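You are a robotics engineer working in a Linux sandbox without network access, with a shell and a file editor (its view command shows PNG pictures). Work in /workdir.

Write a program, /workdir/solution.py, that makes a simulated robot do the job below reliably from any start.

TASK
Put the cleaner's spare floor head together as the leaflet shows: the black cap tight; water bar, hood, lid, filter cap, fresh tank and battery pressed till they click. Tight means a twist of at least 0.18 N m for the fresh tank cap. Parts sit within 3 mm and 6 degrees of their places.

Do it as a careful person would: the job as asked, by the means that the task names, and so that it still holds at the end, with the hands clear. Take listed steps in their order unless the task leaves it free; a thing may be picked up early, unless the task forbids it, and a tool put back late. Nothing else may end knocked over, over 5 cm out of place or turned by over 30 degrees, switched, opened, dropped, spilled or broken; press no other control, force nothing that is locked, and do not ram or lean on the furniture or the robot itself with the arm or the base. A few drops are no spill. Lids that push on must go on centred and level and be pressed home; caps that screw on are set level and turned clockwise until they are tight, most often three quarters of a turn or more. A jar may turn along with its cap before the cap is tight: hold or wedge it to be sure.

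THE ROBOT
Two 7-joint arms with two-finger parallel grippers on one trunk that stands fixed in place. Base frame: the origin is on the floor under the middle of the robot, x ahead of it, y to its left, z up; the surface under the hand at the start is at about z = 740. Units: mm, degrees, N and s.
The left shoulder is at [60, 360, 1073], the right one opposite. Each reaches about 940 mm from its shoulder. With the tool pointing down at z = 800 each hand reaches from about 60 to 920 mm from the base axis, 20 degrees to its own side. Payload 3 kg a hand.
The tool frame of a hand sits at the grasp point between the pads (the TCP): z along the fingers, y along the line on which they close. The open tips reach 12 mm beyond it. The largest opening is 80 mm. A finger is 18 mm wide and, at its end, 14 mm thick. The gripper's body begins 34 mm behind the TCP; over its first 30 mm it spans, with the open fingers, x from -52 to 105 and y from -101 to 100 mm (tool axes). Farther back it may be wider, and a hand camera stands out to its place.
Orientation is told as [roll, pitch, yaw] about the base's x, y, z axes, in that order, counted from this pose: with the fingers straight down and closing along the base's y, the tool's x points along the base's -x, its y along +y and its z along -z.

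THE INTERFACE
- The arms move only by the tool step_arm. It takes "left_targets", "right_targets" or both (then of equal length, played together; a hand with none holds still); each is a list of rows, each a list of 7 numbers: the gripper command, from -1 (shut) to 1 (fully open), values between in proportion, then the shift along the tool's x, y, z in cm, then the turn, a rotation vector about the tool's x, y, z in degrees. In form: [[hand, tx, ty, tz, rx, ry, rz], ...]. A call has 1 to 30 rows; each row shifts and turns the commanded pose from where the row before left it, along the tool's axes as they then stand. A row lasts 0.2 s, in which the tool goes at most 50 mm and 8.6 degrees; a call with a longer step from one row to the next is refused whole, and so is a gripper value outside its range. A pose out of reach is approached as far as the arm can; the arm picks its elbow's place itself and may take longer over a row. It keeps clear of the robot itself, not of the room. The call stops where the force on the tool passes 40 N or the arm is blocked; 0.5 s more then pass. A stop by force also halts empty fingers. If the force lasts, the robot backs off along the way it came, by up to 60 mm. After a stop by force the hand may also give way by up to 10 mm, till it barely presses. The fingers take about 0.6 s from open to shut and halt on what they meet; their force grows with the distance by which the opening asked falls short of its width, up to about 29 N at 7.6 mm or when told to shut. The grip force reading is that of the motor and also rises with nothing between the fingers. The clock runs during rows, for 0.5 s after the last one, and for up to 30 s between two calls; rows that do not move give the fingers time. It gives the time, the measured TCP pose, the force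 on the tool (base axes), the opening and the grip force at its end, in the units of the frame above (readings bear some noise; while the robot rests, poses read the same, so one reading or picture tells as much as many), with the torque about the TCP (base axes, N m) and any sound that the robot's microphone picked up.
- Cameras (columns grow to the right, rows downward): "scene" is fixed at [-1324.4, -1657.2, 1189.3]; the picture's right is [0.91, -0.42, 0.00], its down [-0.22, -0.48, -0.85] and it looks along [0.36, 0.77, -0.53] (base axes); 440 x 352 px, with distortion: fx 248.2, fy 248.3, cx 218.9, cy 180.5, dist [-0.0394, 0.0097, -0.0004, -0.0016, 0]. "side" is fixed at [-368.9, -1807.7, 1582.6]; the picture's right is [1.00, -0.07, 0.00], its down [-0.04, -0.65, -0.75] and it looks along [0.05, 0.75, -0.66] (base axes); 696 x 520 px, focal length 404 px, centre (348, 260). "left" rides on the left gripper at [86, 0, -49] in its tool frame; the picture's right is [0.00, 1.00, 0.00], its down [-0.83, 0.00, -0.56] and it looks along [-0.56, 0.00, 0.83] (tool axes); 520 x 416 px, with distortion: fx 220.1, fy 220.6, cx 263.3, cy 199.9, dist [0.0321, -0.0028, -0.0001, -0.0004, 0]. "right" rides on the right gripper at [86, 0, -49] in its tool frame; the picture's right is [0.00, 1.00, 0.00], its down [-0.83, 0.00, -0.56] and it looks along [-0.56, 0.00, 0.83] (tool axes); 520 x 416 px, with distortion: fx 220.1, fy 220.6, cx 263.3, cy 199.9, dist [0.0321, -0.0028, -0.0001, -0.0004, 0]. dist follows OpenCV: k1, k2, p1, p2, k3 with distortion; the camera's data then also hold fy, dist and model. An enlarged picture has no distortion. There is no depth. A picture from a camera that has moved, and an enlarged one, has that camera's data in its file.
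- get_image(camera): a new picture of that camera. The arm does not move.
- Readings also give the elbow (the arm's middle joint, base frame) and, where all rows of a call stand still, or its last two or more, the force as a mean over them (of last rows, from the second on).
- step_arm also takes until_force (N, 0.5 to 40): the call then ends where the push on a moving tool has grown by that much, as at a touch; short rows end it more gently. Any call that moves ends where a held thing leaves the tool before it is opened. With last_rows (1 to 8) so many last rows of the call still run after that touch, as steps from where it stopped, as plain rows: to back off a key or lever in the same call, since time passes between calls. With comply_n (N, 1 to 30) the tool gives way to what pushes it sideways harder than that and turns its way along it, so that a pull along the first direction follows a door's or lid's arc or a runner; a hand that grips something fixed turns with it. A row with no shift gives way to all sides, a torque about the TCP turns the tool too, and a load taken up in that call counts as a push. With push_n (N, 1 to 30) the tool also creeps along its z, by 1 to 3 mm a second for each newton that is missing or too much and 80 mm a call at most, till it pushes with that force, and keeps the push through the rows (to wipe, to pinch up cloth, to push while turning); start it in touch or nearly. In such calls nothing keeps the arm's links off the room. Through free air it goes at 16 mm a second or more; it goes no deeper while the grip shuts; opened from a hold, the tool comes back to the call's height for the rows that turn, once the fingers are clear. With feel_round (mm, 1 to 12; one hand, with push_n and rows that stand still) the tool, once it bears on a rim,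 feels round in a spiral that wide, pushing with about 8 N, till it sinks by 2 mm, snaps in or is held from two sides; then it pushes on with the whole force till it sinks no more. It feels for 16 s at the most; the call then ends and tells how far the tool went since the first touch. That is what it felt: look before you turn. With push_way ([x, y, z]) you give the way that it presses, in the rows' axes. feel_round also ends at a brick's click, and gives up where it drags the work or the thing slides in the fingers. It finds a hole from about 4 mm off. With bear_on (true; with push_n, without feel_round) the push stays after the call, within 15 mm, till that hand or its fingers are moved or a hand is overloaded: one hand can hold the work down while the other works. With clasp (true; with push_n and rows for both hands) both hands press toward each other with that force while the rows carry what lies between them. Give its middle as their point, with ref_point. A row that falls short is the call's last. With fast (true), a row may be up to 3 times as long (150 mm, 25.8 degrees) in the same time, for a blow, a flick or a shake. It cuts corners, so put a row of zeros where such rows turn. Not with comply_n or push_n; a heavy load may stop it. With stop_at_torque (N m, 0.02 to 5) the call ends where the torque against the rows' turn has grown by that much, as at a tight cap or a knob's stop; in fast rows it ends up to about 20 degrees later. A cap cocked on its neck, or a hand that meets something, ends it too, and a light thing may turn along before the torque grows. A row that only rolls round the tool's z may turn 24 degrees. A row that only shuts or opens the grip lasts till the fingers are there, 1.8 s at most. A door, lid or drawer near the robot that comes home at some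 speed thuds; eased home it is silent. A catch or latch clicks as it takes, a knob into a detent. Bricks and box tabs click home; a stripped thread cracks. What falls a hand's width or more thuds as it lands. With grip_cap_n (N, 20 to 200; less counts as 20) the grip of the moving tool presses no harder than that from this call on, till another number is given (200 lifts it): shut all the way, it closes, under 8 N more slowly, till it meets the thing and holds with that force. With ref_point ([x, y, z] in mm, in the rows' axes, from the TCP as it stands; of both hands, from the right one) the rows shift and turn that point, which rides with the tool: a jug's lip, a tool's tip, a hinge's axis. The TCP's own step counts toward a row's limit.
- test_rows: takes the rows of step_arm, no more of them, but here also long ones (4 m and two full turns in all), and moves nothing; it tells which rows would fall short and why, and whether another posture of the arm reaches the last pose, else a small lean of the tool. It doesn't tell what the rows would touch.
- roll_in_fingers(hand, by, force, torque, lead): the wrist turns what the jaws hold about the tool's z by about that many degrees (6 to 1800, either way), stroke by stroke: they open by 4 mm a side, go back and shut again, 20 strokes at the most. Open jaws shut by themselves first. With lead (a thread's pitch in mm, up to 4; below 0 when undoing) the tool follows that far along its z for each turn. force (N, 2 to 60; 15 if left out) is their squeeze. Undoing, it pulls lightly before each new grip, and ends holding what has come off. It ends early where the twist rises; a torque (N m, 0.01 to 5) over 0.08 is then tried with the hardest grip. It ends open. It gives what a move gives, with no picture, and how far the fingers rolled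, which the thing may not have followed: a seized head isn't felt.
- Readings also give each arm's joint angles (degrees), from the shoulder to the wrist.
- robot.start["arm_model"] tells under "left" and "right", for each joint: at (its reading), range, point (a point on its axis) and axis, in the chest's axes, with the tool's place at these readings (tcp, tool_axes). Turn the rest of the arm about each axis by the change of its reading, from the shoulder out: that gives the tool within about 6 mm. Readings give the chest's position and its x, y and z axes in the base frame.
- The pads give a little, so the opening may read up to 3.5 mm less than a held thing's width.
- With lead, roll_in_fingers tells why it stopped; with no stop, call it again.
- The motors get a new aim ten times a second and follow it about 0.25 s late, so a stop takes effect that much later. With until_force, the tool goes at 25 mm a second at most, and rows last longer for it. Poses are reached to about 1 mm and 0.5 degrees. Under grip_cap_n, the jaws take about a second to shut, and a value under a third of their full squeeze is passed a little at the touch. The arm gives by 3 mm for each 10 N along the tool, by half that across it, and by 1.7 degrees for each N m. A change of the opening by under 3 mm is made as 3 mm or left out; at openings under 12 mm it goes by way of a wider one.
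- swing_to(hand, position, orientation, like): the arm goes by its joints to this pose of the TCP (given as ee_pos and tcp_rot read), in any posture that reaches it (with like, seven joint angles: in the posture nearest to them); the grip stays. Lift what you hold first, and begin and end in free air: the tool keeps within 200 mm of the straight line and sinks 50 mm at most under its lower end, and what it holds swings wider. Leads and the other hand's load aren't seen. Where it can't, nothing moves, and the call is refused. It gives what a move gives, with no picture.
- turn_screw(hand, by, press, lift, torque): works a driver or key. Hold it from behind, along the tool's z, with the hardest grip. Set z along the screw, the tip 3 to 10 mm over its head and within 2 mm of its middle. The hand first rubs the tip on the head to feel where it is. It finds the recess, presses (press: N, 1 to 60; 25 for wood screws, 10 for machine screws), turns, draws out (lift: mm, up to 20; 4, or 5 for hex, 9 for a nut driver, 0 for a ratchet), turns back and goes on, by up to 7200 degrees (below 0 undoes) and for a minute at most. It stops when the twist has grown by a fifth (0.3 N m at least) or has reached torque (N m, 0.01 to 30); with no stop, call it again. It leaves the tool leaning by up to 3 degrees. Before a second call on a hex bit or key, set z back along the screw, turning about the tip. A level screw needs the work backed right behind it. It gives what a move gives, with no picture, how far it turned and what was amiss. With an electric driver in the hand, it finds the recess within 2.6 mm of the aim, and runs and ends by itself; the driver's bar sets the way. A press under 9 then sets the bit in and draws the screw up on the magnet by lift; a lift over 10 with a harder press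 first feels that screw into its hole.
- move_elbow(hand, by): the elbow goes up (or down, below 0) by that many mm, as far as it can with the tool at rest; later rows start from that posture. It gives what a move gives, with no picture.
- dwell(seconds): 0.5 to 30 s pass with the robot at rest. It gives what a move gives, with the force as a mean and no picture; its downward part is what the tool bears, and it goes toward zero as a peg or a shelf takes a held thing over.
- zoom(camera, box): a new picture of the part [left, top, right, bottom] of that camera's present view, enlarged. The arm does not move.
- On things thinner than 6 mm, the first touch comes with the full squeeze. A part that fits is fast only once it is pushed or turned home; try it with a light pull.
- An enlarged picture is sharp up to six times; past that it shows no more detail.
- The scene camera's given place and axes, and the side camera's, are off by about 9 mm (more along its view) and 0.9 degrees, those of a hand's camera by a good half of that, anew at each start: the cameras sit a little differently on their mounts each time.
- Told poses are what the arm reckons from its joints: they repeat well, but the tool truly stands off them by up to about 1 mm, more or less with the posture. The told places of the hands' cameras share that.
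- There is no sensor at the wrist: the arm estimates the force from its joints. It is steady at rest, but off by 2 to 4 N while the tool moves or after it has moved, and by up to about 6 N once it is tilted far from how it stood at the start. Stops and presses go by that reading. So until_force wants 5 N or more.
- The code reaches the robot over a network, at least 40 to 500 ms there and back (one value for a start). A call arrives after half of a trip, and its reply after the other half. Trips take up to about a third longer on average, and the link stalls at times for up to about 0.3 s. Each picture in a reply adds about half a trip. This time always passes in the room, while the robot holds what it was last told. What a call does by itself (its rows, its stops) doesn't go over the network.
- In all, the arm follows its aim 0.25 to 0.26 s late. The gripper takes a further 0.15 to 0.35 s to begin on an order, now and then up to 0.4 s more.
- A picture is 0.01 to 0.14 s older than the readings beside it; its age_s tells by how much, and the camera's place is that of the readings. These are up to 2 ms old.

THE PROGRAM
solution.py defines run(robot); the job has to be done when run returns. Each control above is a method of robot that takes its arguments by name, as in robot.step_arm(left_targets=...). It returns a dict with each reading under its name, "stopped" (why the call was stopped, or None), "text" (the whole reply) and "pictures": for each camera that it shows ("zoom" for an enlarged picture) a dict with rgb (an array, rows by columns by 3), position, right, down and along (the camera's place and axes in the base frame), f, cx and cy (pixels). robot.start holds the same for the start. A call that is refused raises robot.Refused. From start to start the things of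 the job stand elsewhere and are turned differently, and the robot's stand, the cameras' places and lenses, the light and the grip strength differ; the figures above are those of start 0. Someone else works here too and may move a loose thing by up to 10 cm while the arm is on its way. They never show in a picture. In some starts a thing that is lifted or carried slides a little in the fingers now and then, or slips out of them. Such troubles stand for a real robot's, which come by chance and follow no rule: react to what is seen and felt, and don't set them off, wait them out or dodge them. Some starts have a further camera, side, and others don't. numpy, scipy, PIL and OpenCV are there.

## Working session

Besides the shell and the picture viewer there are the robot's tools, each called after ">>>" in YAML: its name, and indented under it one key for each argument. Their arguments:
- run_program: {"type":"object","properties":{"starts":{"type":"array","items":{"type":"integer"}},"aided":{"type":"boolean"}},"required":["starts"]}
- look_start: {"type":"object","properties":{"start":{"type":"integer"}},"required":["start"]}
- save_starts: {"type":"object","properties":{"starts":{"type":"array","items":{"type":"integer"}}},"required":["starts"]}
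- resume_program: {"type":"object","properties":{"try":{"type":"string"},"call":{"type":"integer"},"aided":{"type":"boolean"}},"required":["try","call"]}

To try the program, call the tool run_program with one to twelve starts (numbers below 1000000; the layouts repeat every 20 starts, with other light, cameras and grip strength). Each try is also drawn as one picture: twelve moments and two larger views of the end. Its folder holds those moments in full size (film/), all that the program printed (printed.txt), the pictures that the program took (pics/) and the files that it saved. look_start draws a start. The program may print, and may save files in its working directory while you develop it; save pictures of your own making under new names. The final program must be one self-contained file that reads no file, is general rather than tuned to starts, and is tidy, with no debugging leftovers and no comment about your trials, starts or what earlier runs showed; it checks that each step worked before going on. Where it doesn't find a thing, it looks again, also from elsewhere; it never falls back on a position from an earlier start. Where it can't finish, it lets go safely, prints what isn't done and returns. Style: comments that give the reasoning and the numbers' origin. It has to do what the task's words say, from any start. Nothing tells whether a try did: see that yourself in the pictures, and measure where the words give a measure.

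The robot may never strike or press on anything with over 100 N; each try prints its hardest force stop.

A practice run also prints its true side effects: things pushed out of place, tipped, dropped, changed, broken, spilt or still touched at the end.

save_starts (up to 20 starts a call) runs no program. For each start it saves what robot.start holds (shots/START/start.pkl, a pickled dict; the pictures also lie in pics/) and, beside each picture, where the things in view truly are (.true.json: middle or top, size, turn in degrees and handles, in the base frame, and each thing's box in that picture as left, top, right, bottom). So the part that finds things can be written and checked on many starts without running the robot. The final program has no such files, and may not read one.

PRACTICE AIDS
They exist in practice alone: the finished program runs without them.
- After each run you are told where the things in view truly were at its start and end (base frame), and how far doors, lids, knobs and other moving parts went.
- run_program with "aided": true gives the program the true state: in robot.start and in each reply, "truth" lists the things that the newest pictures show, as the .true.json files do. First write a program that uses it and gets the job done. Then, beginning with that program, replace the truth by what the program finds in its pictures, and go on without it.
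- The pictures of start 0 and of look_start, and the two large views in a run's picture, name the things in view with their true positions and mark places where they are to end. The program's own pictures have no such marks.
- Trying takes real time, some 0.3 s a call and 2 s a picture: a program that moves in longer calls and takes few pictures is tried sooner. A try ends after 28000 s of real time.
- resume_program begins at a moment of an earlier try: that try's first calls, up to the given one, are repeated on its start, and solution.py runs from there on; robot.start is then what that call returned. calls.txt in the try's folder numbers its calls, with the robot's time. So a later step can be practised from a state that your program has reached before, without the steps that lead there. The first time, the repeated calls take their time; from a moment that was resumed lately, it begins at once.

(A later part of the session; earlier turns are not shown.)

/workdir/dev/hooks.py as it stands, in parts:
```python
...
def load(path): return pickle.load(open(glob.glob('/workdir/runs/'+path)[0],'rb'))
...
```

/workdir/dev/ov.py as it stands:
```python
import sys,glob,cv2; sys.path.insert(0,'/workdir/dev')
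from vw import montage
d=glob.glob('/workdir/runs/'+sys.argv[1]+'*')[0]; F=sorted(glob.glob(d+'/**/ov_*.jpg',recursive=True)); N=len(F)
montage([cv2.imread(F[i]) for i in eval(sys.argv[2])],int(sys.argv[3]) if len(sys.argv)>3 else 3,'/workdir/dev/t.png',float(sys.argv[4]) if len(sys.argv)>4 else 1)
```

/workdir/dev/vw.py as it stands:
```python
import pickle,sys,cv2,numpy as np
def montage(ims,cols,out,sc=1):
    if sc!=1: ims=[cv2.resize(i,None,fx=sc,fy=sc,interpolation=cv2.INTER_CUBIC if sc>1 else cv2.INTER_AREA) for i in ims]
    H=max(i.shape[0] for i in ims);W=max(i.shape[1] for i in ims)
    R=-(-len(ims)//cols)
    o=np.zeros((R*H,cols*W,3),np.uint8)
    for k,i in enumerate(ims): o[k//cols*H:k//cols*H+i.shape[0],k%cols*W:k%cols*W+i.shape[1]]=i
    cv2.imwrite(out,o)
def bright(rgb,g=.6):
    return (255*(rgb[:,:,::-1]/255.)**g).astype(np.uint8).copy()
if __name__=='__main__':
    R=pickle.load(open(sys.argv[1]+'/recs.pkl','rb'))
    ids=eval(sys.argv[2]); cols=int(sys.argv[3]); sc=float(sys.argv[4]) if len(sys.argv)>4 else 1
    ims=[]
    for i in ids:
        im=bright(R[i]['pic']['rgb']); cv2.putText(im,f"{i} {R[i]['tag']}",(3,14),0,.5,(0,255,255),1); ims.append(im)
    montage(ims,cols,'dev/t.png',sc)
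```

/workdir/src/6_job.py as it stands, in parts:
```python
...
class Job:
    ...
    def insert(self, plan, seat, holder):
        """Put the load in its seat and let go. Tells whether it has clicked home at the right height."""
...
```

>>> run_program:
  starts: [126,127,128,129,130,131]
  aided: true

```text
start 126: the program ran to its end; ended at 850 s after 452 calls; force stops 0; side effects: none; picture: runs/050_start126/film.png
truly, at the start (base frame, mm): floor head chassis middle [459.0, 94.0, 778.0], turned -86.0 degrees; rear wheel middle [546.0, 395.0, 766.0], turned -5.0 degrees; short roller middle [331.0, 359.0, 767.0], turned -90.0 degrees; lint comb middle [469.0, 359.0, 758.0], turned -90.0 degrees; rear wheel middle [650.0, 450.0, 762.0], turned -150.0 degrees; short roller middle [408.0, 359.0, 767.0], turned -90.0 degrees; lint comb middle [511.0, 359.0, 758.0], turned -90.0 degrees; small dirty-water tank middle [548.0, -123.0, 783.0], turned -88.0 degrees; dirt basket middle [557.0, -301.0, 777.0], turned -88.0 degrees; red float middle [370.0, -188.0, 756.0], turned -88.0 degrees; foam filter middle [368.0, -122.0, 755.0], turned -88.0 degrees; inlet sieve middle [363.0, -253.0, 755.0], turned -88.0 degrees; water bar middle [292.0, -247.0, 755.0], turned -75.0 degrees; roller hood middle [452.0, 500.0, 763.0], turned 0.0 degrees; dirty tank lid middle [429.0, -306.0, 757.0], turned -88.0 degrees; filter cap middle [440.0, -122.0, 757.0], turned -88.0 degrees
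truly, at the end (base frame, mm): floor head chassis middle [458.0, 94.0, 778.0], turned -86.0 degrees; rear wheel middle [568.0, 194.0, 763.0], turned 94.0 degrees; short roller middle [353.0, 154.0, 765.0], turned -86.0 degrees; lint comb middle [396.0, 21.0, 776.0], turned -86.0 degrees; rear wheel middle [581.0, 10.0, 763.0], turned -87.0 degrees; short roller middle [362.0, 18.0, 765.0], turned -86.0 degrees; lint comb middle [387.0, 157.0, 776.0], turned -86.0 degrees; small dirty-water tank middle [497.0, 5.0, 801.0], turned -86.0 degrees; dirt basket middle [497.0, 5.0, 799.0], turned -86.0 degrees; red float middle [498.0, 4.0, 782.0], turned -128.0 degrees; foam filter middle [498.0, 5.0, 860.0], turned -113.0 degrees; inlet sieve middle [461.0, 185.0, 847.0], turned -55.0 degrees; water bar middle [421.0, 91.0, 776.0], turned -86.0 degrees; roller hood middle [364.0, 87.0, 799.0], turned -86.0 degrees; dirty tank lid middle [497.0, 5.0, 848.0], turned -86.0 degrees; filter cap middle [497.0, 5.0, 863.0], turned -129.0 degrees
TROUBLE bar it is not where it was
TROUBLE lid it slipped from the fingers
All parts are fitted. 6 catches have clicked; the cap bore 0.50 N m.
ALL DONE 845.8 clicks 6

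start 127: the program ran to its end; ended at 879 s after 441 calls; force stops 0; side effects: none; picture: runs/050_start127/film.png
truly, at the start (base frame, mm): floor head chassis middle [429.0, 133.0, 778.0], turned -4.0 degrees; rear wheel middle [434.0, 596.0, 766.0], turned 0.0 degrees; short roller middle [502.0, 354.0, 767.0], turned 0.0 degrees; lint comb middle [502.0, 492.0, 758.0], turned 0.0 degrees; rear wheel middle [488.0, 596.0, 766.0], turned 0.0 degrees; short roller middle [502.0, 431.0, 767.0], turned 0.0 degrees; lint comb middle [645.0, 509.0, 754.0], turned -129.0 degrees; small dirty-water tank middle [577.0, -88.0, 783.0], turned -91.0 degrees; dirt basket middle [578.0, -266.0, 777.0], turned -91.0 degrees; red float middle [397.0, -144.0, 756.0], turned -91.0 degrees; foam filter middle [397.0, -78.0, 755.0], turned -91.0 degrees; inlet sieve middle [386.0, -208.0, 755.0], turned -91.0 degrees; water bar middle [340.0, -176.0, 757.0], turned -91.0 degrees; roller hood middle [361.0, 475.0, 763.0], turned 90.0 degrees; dirty tank lid middle [450.0, -265.0, 757.0], turned -91.0 degrees; filter cap middle [469.0, -81.0, 757.0], turned -91.0 degrees
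truly, at the end (base frame, mm): floor head chassis middle [429.0, 133.0, 778.0], turned -4.0 degrees; short roller middle [353.0, 36.0, 765.0], turned 176.0 degrees; rear wheel middle [529.0, 242.0, 763.0], turned -4.0 degrees; short roller middle [490.0, 27.0, 765.0], turned -4.0 degrees; small dirty-water tank middle [523.0, 159.0, 801.0], turned 176.0 degrees; dirt basket middle [524.0, 160.0, 799.0], turned -4.0 degrees; red float middle [524.0, 159.0, 782.0], turned -60.0 degrees; foam filter middle [524.0, 159.0, 860.0], turned -71.0 degrees; inlet sieve middle [338.0, 150.0, 846.0], turned -49.0 degrees; water bar middle [426.0, 95.0, 776.0], turned -4.0 degrees; roller hood middle [422.0, 38.0, 799.0], turned -4.0 degrees; dirty tank lid middle [523.0, 159.0, 848.0], turned -4.0 degrees; filter cap middle [523.0, 159.0, 863.0], turned -49.0 degrees; small fresh-water tank middle [340.0, 172.0, 806.0], turned -4.0 degrees; fresh tank cap middle [338.0, 149.0, 847.0], turned -154.0 degrees; battery pack middle [430.0, 147.0, 786.0], turned 175.0 degrees
TROUBLE comb it slipped from the fingers
TROUBLE lid the jaws did not close on it
All parts are fitted. 6 catches have clicked; the cap bore 0.53 N m.
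ALL DONE 873.5 clicks 6

start 128: the program ran to its end; ended at 637 s after 356 calls; force stops 0; side effects: none; picture: runs/050_start128/film.png
truly, at the start (base frame, mm): floor head chassis middle [413.0, 44.0, 778.0], turned 6.0 degrees; rear wheel middle [573.0, 377.0, 766.0], turned -90.0 degrees; short roller middle [331.0, 309.0, 767.0], turned -90.0 degrees; lint comb middle [469.0, 309.0, 758.0], turned -90.0 degrees; rear wheel middle [573.0, 323.0, 766.0], turned -90.0 degrees; short roller middle [408.0, 309.0, 767.0], turned -90.0 degrees; lint comb middle [511.0, 309.0, 758.0], turned -90.0 degrees; small dirty-water tank middle [685.0, -239.0, 779.0], turned -112.0 degrees; dirt basket middle [546.0, -359.0, 777.0], turned -91.0 degrees; red float middle [367.0, -235.0, 756.0], turned -91.0 degrees; foam filter middle [369.0, -169.0, 755.0], turned -91.0 degrees; inlet sieve middle [375.0, -293.0, 755.0], turned -16.0 degrees; water bar middle [311.0, -266.0, 757.0], turned -91.0 degrees; roller hood middle [452.0, 450.0, 763.0], turned 0.0 degrees; dirty tank lid middle [419.0, -356.0, 757.0], turned -91.0 degrees; filter cap middle [441.0, -173.0, 757.0], turned -91.0 degrees
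truly, at the end (base frame, mm): floor head chassis middle [413.0, 44.0, 778.0], turned 6.0 degrees; rear wheel middle [573.0, 377.0, 766.0], turned -90.0 degrees; short roller middle [331.0, 309.0, 767.0], turned -90.0 degrees; lint comb middle [469.0, 309.0, 758.0], turned -90.0 degrees; rear wheel middle [573.0, 323.0, 766.0], turned -90.0 degrees; short roller middle [408.0, 309.0, 767.0], turned -90.0 degrees; lint comb middle [511.0, 309.0, 758.0], turned -90.0 degrees; small dirty-water tank middle [783.0, -296.0, 779.0], turned -30.0 degrees; dirt basket middle [546.0, -359.0, 777.0], turned -91.0 degrees; red float middle [367.0, -235.0, 756.0], turned -91.0 degrees; foam filter middle [369.0, -169.0, 755.0], turned -91.0 degrees; inlet sieve middle [375.0, -293.0, 755.0], turned -16.0 degrees; water bar middle [311.0, -266.0, 757.0], turned -91.0 degrees; roller hood middle [452.0, 450.0, 763.0], turned 0.0 degrees; dirty tank lid middle [419.0, -356.0, 757.0], turned -91.0 degrees; filter cap middle [441.0, -173.0, 757.0], turned -91.0 degrees
TROUBLE wheel it slipped from the fingers
Stopped: it slipped from the fingers. Not fitted: wheel, wheel, roller, roller, comb, comb, water bar, hood, dirty tank, basket, float, lid, foam filter, filter cap, fresh tank, sieve, black cap, battery.

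start 129: the program ran to its end; ended at 806 s after 416 calls; force stops 0; side effects: none; picture: runs/050_start129/film.png
truly, at the start (base frame, mm): floor head chassis middle [428.0, 135.0, 778.0], turned -91.0 degrees; rear wheel middle [544.0, 439.0, 766.0], turned 5.0 degrees; short roller middle [331.0, 409.0, 767.0], turned -90.0 degrees; lint comb middle [469.0, 409.0, 758.0], turned -90.0 degrees; rear wheel middle [643.0, 393.0, 762.0], turned 164.0 degrees; short roller middle [408.0, 409.0, 767.0], turned -90.0 degrees; lint comb middle [511.0, 409.0, 758.0], turned -90.0 degrees; small dirty-water tank middle [542.0, -74.0, 783.0], turned -89.0 degrees; dirt basket middle [547.0, -252.0, 777.0], turned -89.0 degrees; red float middle [363.0, -135.0, 756.0], turned -89.0 degrees; foam filter middle [362.0, -69.0, 755.0], turned -89.0 degrees; inlet sieve middle [354.0, -200.0, 755.0], turned -89.0 degrees; water bar middle [308.0, -168.0, 757.0], turned -89.0 degrees; roller hood middle [452.0, 550.0, 763.0], turned 0.0 degrees; dirty tank lid middle [419.0, -254.0, 757.0], turned -89.0 degrees; filter cap middle [434.0, -70.0, 757.0], turned -89.0 degrees
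truly, at the end (base frame, mm): floor head chassis middle [428.0, 135.0, 778.0], turned -91.0 degrees; rear wheel middle [545.0, 225.0, 763.0], turned 89.0 degrees; lint comb middle [363.0, 204.0, 776.0], turned -91.0 degrees; rear wheel middle [543.0, 41.0, 763.0], turned -91.0 degrees; short roller middle [325.0, 69.0, 765.0], turned -91.0 degrees; lint comb middle [360.0, 69.0, 776.0], turned -91.0 degrees; small dirty-water tank middle [459.0, 43.0, 801.0], turned 89.0 degrees; dirt basket middle [459.0, 43.0, 799.0], turned -91.0 degrees; red float middle [460.0, 44.0, 782.0], turned -130.0 degrees; foam filter middle [459.0, 44.0, 860.0], turned -108.0 degrees; inlet sieve middle [439.0, 226.0, 847.0], turned -33.0 degrees; water bar middle [390.0, 136.0, 776.0], turned -91.0 degrees; roller hood middle [333.0, 137.0, 799.0], turned -91.0 degrees; dirty tank lid middle [459.0, 43.0, 848.0], turned -91.0 degrees; filter cap middle [459.0, 43.0, 863.0], turned -104.0 degrees; small fresh-water tank middle [462.0, 226.0, 806.0], turned -91.0 degrees
TROUBLE foam the jaws did not close on it
All parts are fitted. 6 catches have clicked; the cap bore 0.78 N m.
ALL DONE 802.0 clicks 6

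start 130: the program ran to its end; ended at 1019 s after 504 calls; force stops 0; side effects: none; picture: runs/050_start130/film.png
truly, at the start (base frame, mm): floor head chassis middle [451.0, 97.0, 778.0], turned -84.0 degrees; rear wheel middle [647.0, 388.0, 762.0], turned -124.0 degrees; short roller middle [331.0, 359.0, 767.0], turned -90.0 degrees; lint comb middle [469.0, 359.0, 758.0], turned -90.0 degrees; rear wheel middle [573.0, 373.0, 766.0], turned -90.0 degrees; short roller middle [408.0, 359.0, 767.0], turned -90.0 degrees; lint comb middle [511.0, 359.0, 758.0], turned -90.0 degrees; small dirty-water tank middle [550.0, -125.0, 783.0], turned -90.0 degrees; dirt basket middle [552.0, -303.0, 777.0], turned -90.0 degrees; red float middle [370.0, -183.0, 756.0], turned -90.0 degrees; foam filter middle [370.0, -117.0, 755.0], turned -90.0 degrees; inlet sieve middle [360.0, -247.0, 755.0], turned -90.0 degrees; water bar middle [314.0, -215.0, 757.0], turned -90.0 degrees; roller hood middle [452.0, 500.0, 763.0], turned 0.0 degrees; dirty tank lid middle [424.0, -303.0, 757.0], turned -90.0 degrees; filter cap middle [442.0, -119.0, 757.0], turned -90.0 degrees
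truly, at the end (base frame, mm): floor head chassis middle [451.0, 97.0, 778.0], turned -84.0 degrees; rear wheel middle [556.0, 202.0, 763.0], turned -84.0 degrees; rear wheel middle [577.0, 19.0, 763.0], turned -83.0 degrees; small dirty-water tank middle [494.0, 10.0, 801.0], turned -84.0 degrees; dirt basket middle [494.0, 10.0, 799.0], turned -83.0 degrees; red float middle [494.0, 9.0, 782.0], turned -128.0 degrees; foam filter middle [494.0, 9.0, 860.0], turned -150.0 degrees; inlet sieve middle [450.0, 190.0, 847.0], turned -13.0 degrees; water bar middle [414.0, 93.0, 776.0], turned -84.0 degrees; roller hood middle [357.0, 87.0, 799.0], turned -84.0 degrees; dirty tank lid middle [494.0, 10.0, 848.0], turned -83.0 degrees; filter cap middle [494.0, 10.0, 863.0], turned -98.0 degrees; small fresh-water tank middle [473.0, 192.0, 806.0], turned -83.0 degrees; fresh tank cap middle [450.0, 190.0, 848.0], turned 124.0 degrees; battery pack middle [465.0, 99.0, 786.0], turned 97.0 degrees; parts tray middle [452.0, 415.0, 746.0], turned -90.0 degrees
TROUBLE fresh it is not where it was
TROUBLE battery it slipped from the fingers
All parts are fitted. 6 catches have clicked; the cap bore 0.84 N m.
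ALL DONE 1014.4 clicks 6

start 131: the program ran to its end; ended at 969 s after 452 calls; force stops 0; side effects: none; picture: runs/050_start131/film.png
truly, at the start (base frame, mm): floor head chassis middle [447.0, 158.0, 778.0], turned 4.0 degrees; rear wheel middle [623.0, 477.0, 766.0], turned -90.0 degrees; short roller middle [381.0, 409.0, 767.0], turned -90.0 degrees; lint comb middle [519.0, 409.0, 758.0], turned -90.0 degrees; rear wheel middle [692.0, 505.0, 762.0], turned -14.0 degrees; short roller middle [458.0, 409.0, 767.0], turned -90.0 degrees; lint comb middle [561.0, 409.0, 758.0], turned -90.0 degrees; small dirty-water tank middle [591.0, -87.0, 783.0], turned -89.0 degrees; dirt basket middle [595.0, -265.0, 777.0], turned -89.0 degrees; red float middle [412.0, -147.0, 756.0], turned -89.0 degrees; foam filter middle [411.0, -81.0, 755.0], turned -89.0 degrees; inlet sieve middle [409.0, -198.0, 755.0], turned 157.0 degrees; water bar middle [356.0, -180.0, 757.0], turned -89.0 degrees; roller hood middle [502.0, 550.0, 763.0], turned 0.0 degrees; dirty tank lid middle [467.0, -267.0, 757.0], turned -89.0 degrees; filter cap middle [483.0, -82.0, 757.0], turned -89.0 degrees
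truly, at the end (base frame, mm): floor head chassis middle [447.0, 158.0, 778.0], turned 3.0 degrees; rear wheel middle [531.0, 280.0, 763.0], turned -177.0 degrees; short roller middle [387.0, 51.0, 765.0], turned -177.0 degrees; lint comb middle [519.0, 95.0, 776.0], turned 4.0 degrees; rear wheel middle [349.0, 268.0, 763.0], turned 5.0 degrees; short roller middle [522.0, 61.0, 765.0], turned 3.0 degrees; lint comb middle [383.0, 86.0, 776.0], turned 3.0 degrees; small dirty-water tank middle [538.0, 196.0, 801.0], turned -177.0 degrees; dirt basket middle [538.0, 196.0, 799.0], turned 4.0 degrees; water bar middle [449.0, 120.0, 776.0], turned 3.0 degrees; roller hood middle [453.0, 63.0, 799.0], turned 3.0 degrees; dirty tank lid middle [538.0, 196.0, 848.0], turned 4.0 degrees; filter cap middle [538.0, 196.0, 863.0], turned -43.0 degrees; small fresh-water tank middle [354.0, 184.0, 806.0], turned 3.0 degrees; fresh tank cap middle [355.0, 161.0, 847.0], turned -134.0 degrees; battery pack middle [446.0, 172.0, 786.0], turned -177.0 degrees
TROUBLE foam the jaws did not close on it
All parts are fitted. 6 catches have clicked; the cap bore 0.55 N m.
ALL DONE 961.4 clicks 6
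```

```bash
cd /workdir; grep -v "^   #" runs/050_start128/moves.txt | cut -c1-260 | head -90; python3 dev/summ.py 050 | cut -c1-700
```

```text
mount left [ 5.7 -0.4 -0.4  0.1  0.5  0.2] 0.83
mount right [-1.6 -5.9 -8.2  0.2 -0.8 -0.2] 0.77
found chassis:0.18 leaflet:0.09 hood:0.32 bar:0.67 roller:0.11 roller:0.07 basket:0.42 float:0.30 foam:0.65 comb:0.08 comb:0.06 sieve:0.54 filter_cap:0.22 fresh:0.08 battery:0.03 lid:0.04 dirty:0.11 cap:0.09 wheel:0.10 wheel:0.08
[step 0 at call 24, 107 s]
dirty right cost 3.3 pick [ 684.6 -239.6  811.7   -0.1   -0.5  -22.8] place [ 713. -440.  815.    0.    0.   30.] room 10 10
 seen [ 0.1  0.1 -1.4  0.1  0.3  0.1] 0.57 0.32 [0.24 0.35]
dirty right cost 4.3 pick [ 713.1 -440.3  810.2    0.1   -0.3   30.1] place [ 782. -296.  815.    0.    0.   60.] room 10 10
 seen [ 1.4  0.8  0.6  0.4 -1.2 -0.2] 0.55 0.39 [0.45 0.68]
dirty right cost 4.3 pick [ 782.7 -295.7  811.1    0.2   -0.4   60.1] place [ 713. -440.  815.    0.    0.   30.] room 10 10
 seen [-1.1  0.  -0.4  0.2  1.1  0.1] 0.54 0.4 [0.44 0.73]
dirty right cost 3.5 pick [ 713.1 -440.2  811.     0.1   -0.3   30.1] place [ 707. -224.  815.    0.    0.   60.] room 10 10
 seen [ 1.5  0.1 -0.4  0.2 -1.1 -0.3] 0.53 0.39 [0.45 0.69]
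dirty right cost 3.5 pick [ 707.1 -224.7  810.7    0.2   -0.3   59.9] place [ 713. -443.  815.    0.    0.   30.] room 10 10
 seen [-1.6  0.4 -0.3  0.3  1.   0. ] 0.55 0.42 [0.46 0.77]
dirty right cost 4.3 pick [ 713.4 -443.1  810.6    0.1   -0.2   30.3] place [ 782. -293.  815.    0.    0.   60.] room 10 10
 seen [ 1.3  0.8 -0.3  0.3 -1.1 -0.2] 0.51 0.39 [0.49 0.72]
dirty right cost 4.3 pick [ 782.2 -293.3  810.7    0.1   -0.2   60. ] place [ 710. -446.  815.    0.    0.   30.] room 10 10
 seen [-1.2 -0.1 -0.1  0.3  1.   0.1] 0.55 0.4 [0.42 0.74]
dirty right cost 4.3 pick [ 710.1 -446.2  810.5    0.    -0.1   29.8] place [ 782. -296.  815.    0.    0.   60.] room 10 10
 seen [ 1.3  0.6  0.3  0.4 -1.2 -0.2] 0.56 0.41 [0.46 0.71]
dirty right cost 4.3 pick [ 782.8 -296.5  810.8    0.1   -0.2   60.1] place [ 713. -440.  815.    0.    0.   30.] room 10 10
 seen [-1.5  0.6 -0.3  0.4  0.9  0.1] 0.54 0.39 [0.44 0.73]
TROUBLE wheel it slipped from the fingers
 again dirty 0.15 [ 682.8 -390.4  742.2    0.6    0.7  132.5]
dirty right cost 3.3 pick [ 683.6 -390.   812.2   -0.3    0.7   42.5] place [ 716. -236.  815.    0.    0.   60.] room 10 10
 flips [(1, 0.47, 0.35)] [0.26]
 seen [ 1.7  0.9 -0.7  0.3 -0.9 -0.3] 0.47 0.35 [0.74 0.44]
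dirty right cost 3.5 pick [ 716.6 -235.4  811.7   -0.2    0.4   60.1] place [ 713. -440.  815.    0.    0.   30.] room 10 10
 seen [-1.4  1.2 -0.9  1.   1.2  0.2] 0.53 0.4 [0.45 0.75]
dirty right cost 4.3 pick [ 714.1 -439.6  811.3    0.1   -0.2   30.3] place [ 782. -296.  815.    0.    0.   60.] room 10 10
 seen [ 1.4  0.9 -0.4  0.5 -1.1 -0.7] 0.54 0.39 [0.47 0.71]
GAVE UP it slipped from the fingers
050_start126 | roller:elbow | comb:elbow | comb:elbow | comb:elbow | comb:elbow | comb:elbow | comb:elbow | bar:elbow | bar:seen0.41 | bar:again bar 0.7 [ 291.2 -247.5 | <TROUBLE bar it is not where it was> | bar:short7.9 | hood:elbow | hood:elbow | hood:elbow | hood:held[-0.4, -0.4, 6.2, -2.6, 1.3, 1.2] | dirty:elbow | dirty:elbow | dirty:elbow | basket:elbow | basket:elbow | basket:elbow | lid:#234thud | lid:#234LEFT | <TROUBLE lid it slipped from the fingers> | lid:again lid 0.44 [ 432.6 -304. | lid:elbow | foam:elbow | foam:elbow | foam:elbow | foam:elbow | foam:elbow | filter_cap:elbow | filter_cap:elbow | filter_cap:elbow | fresh:elbow | fresh:held[0.6, 0.1, 3.6, -0.1, -0.3, 0.1] | bat
050_start127 | wheel:held[0.1, 0.1, 2.8, 0.6, 0.1, 0.1] | roller:held[1.2, 0.1, 2.8, -0.3, 0.2, 0.0] | comb:elbow | comb:#94LEFT | <TROUBLE comb it slipped from the fingers> | comb:elbow | comb:elbow | comb:elbow | comb:again comb 0.43 [501.4 492.6 | comb:elbow | comb:elbow | comb:elbow | hood:elbow | basket:elbow | float:elbow | lid:again lid 0.39 [ 519.4 -273. | <TROUBLE lid the jaws did not close on it> | lid:elbow | fresh:elbow | sieve:elbow | sieve:elbow | cap:elbow | cap:#383pop | <ALL DONE 873.5 clicks 6> | [' turned 1140 [-0.46  0.6   0.48] 0.53 clicks 5']
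050_start128 | dirty:elbow | dirty:elbow | dirty:elbow | dirty:elbow | dirty:elbow | dirty:elbow | dirty:elbow | dirty:elbow | dirty:elbow | dirty:elbow | dirty:elbow | dirty:elbow | dirty:elbow | dirty:elbow | dirty:elbow | dirty:elbow | dirty:elbow | dirty:elbow | dirty:elbow | dirty:elbow | dirty:elbow | dirty:elbow | dirty:elbow | dirty:elbow | dirty:elbow | dirty:elbow | dirty:elbow | dirty:elbow | dirty:elbow | dirty:#266thud | dirty:#266LEFT | <TROUBLE wheel it slipped from the fingers> | dirty:again dirty 0.15 [ 682.8 -39 | dirty:elbow | dirty:elbow | dirty:elbow | dirty:elbow | dirty:elbow | dirty:elbow | dirty:elbow | dirty:elbow | <GAVE UP it slipped from the fingers> | []
050_start129 | roller:elbow | comb:elbow | comb:elbow | comb:elbow | comb:elbow | comb:elbow | bar:elbow | hood:elbow | hood:elbow | hood:elbow | dirty:elbow | dirty:elbow | float:seat0.39 | foam:elbow | foam:again foam 0.7 [362.3 -71.3  | <TROUBLE foam the jaws did not close on it> | fresh:elbow | sieve:elbow | battery:elbow | <ALL DONE 802.0 clicks 6> | [' turned 1118 [-0.22  0.4   0.17  0.    0.2   0.55  0.66] 0.78 clicks 5']
050_start130 | wheel:held[1.2, 0.0, 2.4, 0.2, -0.0, 0.2] | roller:elbow | roller:elbow | roller:elbow | comb:elbow | comb:elbow | comb:elbow | comb:elbow | comb:elbow | comb:elbow | bar:elbow | bar:elbow | hood:elbow | hood:elbow | hood:elbow | hood:short3.0 | dirty:elbow | lid:elbow | foam:elbow | foam:elbow | foam:elbow | foam:elbow | foam:elbow | filter_cap:elbow | filter_cap:elbow | fresh:elbow | fresh:elbow | fresh:seen0.17 | fresh:again fresh 0.45 [ 481.8 -28 | <TROUBLE fresh it is not where it was> | fresh:elbow | fresh:held0.3 | fresh:held[4.3, 0.2, -1.0, -0.3, -0.4, 0.1] | sieve:elbow | cap:elbow | battery:elbow | battery:#473thud | battery:#473LEFT | <TROUBLE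 battery it slipped fro
050_start131 | wheel:elbow | roller:elbow | roller:elbow | comb:elbow | comb:elbow | bar:elbow | hood:elbow | hood:elbow | dirty:check0.34 | dirty:check0.4 | float:check0.0 | lid:elbow | foam:elbow | foam:again foam 0.66 [411.7 -81.7 | <TROUBLE foam the jaws did not close on it> | fresh:elbow | fresh:elbow | sieve:elbow | sieve:short6.2 | cap:elbow | cap:elbow | cap:#374pop | <ALL DONE 961.4 clicks 6> | battery:elbow | [' turned 1091 [-0.13  0.13  0.3   0.64] 0.55 clicks 5']
```

View /workdir/runs/050_start128/film.png

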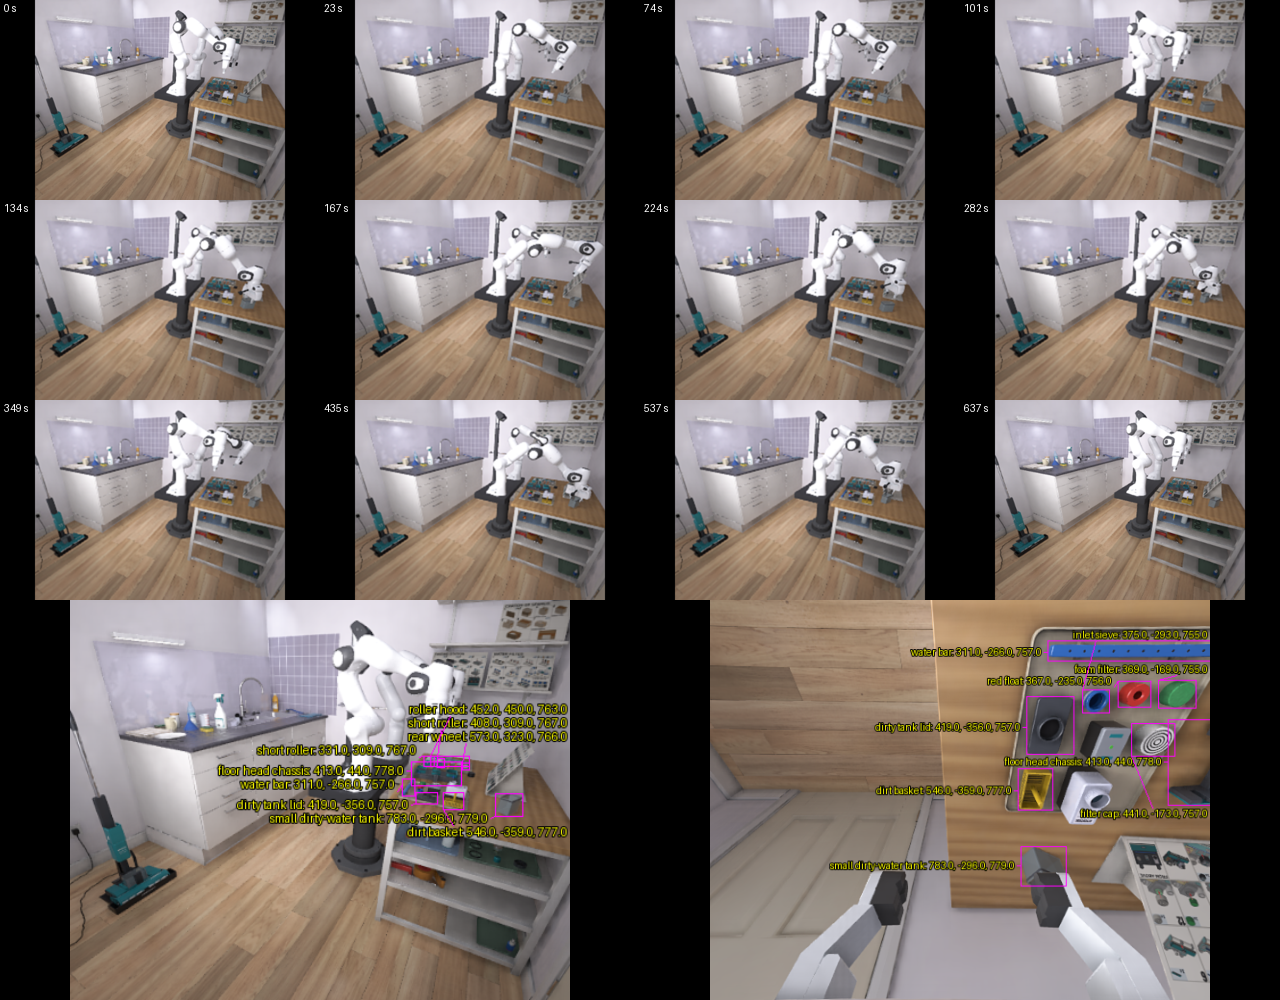

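```bash
cd /workdir && python3 dev/ov.py 050_start128 "[0,1,2,3,4,5]" 3; python3 - <<'EOF'
import sys,pickle,glob; sys.path.insert(0,'/workdir/dev')
import numpy as np
for d in sorted(glob.glob('/workdir/runs/050*'))+sorted(glob.glob('/workdir/runs/040*')):
    try: D=pickle.load(open(d+'/state_0.pkl','rb'))
    except OSError: continue
    print(d[-8:],[np.round(a[1],2) for a in D['arms']], [l for l in open(d+'/moves.txt') if l.startswith('found')][0][:330])
EOF
```

```text
start126 [array([ 0.  , -0.07]), array([-0.01, -0.06])] found chassis:0.34 leaflet:0.30 hood:0.39 bar:0.15 roller:0.49 roller:0.43 basket:0.36 float:0.47 foam:0.57 comb:0.33 comb:0.32 sieve:0.44 filter_cap:0.41 fresh:0.35 battery:0.33 lid:0.38 dirty:0.33 cap:0.40 wheel:0.25 wheel:0.22

start127 [array([0.12, 0.12]), array([0.03, 0.04])] found chassis:0.27 leaflet:0.36 hood:0.43 bar:0.38 roller:0.40 roller:0.35 basket:0.21 float:0.38 foam:0.54 comb:0.33 comb:0.31 sieve:0.34 filter_cap:0.40 fresh:0.26 battery:0.24 lid:0.27 dirty:0.30 cap:0.47 wheel:0.25 wheel:0.20

start128 [array([0.19, 0.04]), array([-0.03, -0.08])] found chassis:0.18 leaflet:0.09 hood:0.32 bar:0.67 roller:0.11 roller:0.07 basket:0.42 float:0.30 foam:0.65 comb:0.08 comb:0.06 sieve:0.54 filter_cap:0.22 fresh:0.08 battery:0.03 lid:0.04 dirty:0.11 cap:0.09 wheel:0.10 wheel:0.08

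start129 [array([ 0.02, -0.02]), array([ 0.01, -0.  ])] found chassis:0.31 leaflet:0.31 hood:0.41 bar:0.43 roller:0.48 roller:0.43 basket:0.27 float:0.47 foam:0.58 comb:0.41 comb:0.37 sieve:0.35 filter_cap:0.42 fresh:0.32 battery:0.29 lid:0.26 dirty:0.34 cap:0.33 wheel:0.23 wheel:0.21

start130 [array([0.01, 0.02]), array([0.01, 0.03])] found chassis:0.29 leaflet:0.31 hood:0.36 bar:0.47 roller:0.48 roller:0.45 basket:0.41 float:0.37 foam:0.58 comb:0.42 comb:0.37 sieve:0.28 filter_cap:0.38 fresh:0.34 battery:0.24 lid:0.33 dirty:0.31 cap:0.41 wheel:0.27 wheel:0.25

start131 [array([-0.01,  0.03]), array([0.03, 0.07])] found chassis:0.32 leaflet:0.34 hood:0.43 bar:0.56 roller:0.47 roller:0.45 basket:0.27 float:0.50 foam:0.63 comb:0.40 comb:0.39 sieve:0.40 filter_cap:0.45 fresh:0.41 battery:0.32 lid:0.33 dirty:0.32 cap:0.37 wheel:0.26 wheel:0.23

start112 [array([0.04, 0.05]), array([0.08, 0.12])] found chassis:0.38 leaflet:0.36 hood:0.53 bar:0.64 roller:0.50 roller:0.47 basket:0.31 float:0.55 foam:0.70 comb:0.33 comb:0.29 sieve:0.45 filter_cap:0.53 fresh:0.33 battery:0.31 lid:0.35 dirty:0.37 cap:0.40 wheel:0.30 wheel:0.26

_start95 [array([-0.02, -0.05]), array([-0.01, -0.02])] found chassis:0.35 leaflet:0.30 hood:0.52 bar:0.58 roller:0.49 roller:0.47 basket:0.45 float:0.56 foam:0.65 comb:0.34 comb:0.33 sieve:0.54 filter_cap:0.43 fresh:0.28 battery:0.27 lid:0.30 dirty:0.27 cap:0.34 wheel:0.31 wheel:0.23

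_start96 [array([ 0.02, -0.  ]), array([ 0.02, -0.  ])] found chassis:0.32 leaflet:0.28 hood:0.42 bar:0.60 roller:0.50 roller:0.49 basket:0.30 float:0.49 foam:0.61 comb:0.32 comb:0.30 sieve:0.49 filter_cap:0.46 fresh:0.36 battery:0.31 lid:0.36 dirty:0.25 cap:0.33 wheel:0.21 wheel:0.20

_start97 [array([0.07, 0.06]), array([0.02, 0.01])] found chassis:0.31 leaflet:0.29 hood:0.44 bar:0.55 roller:0.50 roller:0.45 basket:0.42 float:0.51 foam:0.66 comb:0.37 comb:0.32 sieve:0.33 filter_cap:0.45 fresh:0.30 battery:0.28 lid:0.30 dirty:0.22 cap:0.32 wheel:0.27 wheel:0.25

_start98 [array([-0.01, -0.06]), array([-0.04, -0.05])] found chassis:0.33 leaflet:0.24 hood:0.34 bar:0.67 roller:0.49 roller:0.49 basket:0.24 float:0.57 foam:0.68 comb:0.39 comb:0.35 sieve:0.48 filter_cap:0.42 fresh:0.30 battery:0.34 lid:0.37 dirty:0.26 cap:0.32 wheel:0.18 wheel:0.18

_start99 [array([-0.02, -0.01]), array([-0.05, -0.01])] found chassis:0.33 leaflet:0.25 hood:0.45 bar:0.47 roller:0.55 roller:0.55 basket:0.36 float:0.52 foam:0.63 comb:0.34 comb:0.28 sieve:0.44 filter_cap:0.47 fresh:0.34 battery:0.38 lid:0.42 dirty:0.35 cap:0.33 wheel:0.29 wheel:0.25
```

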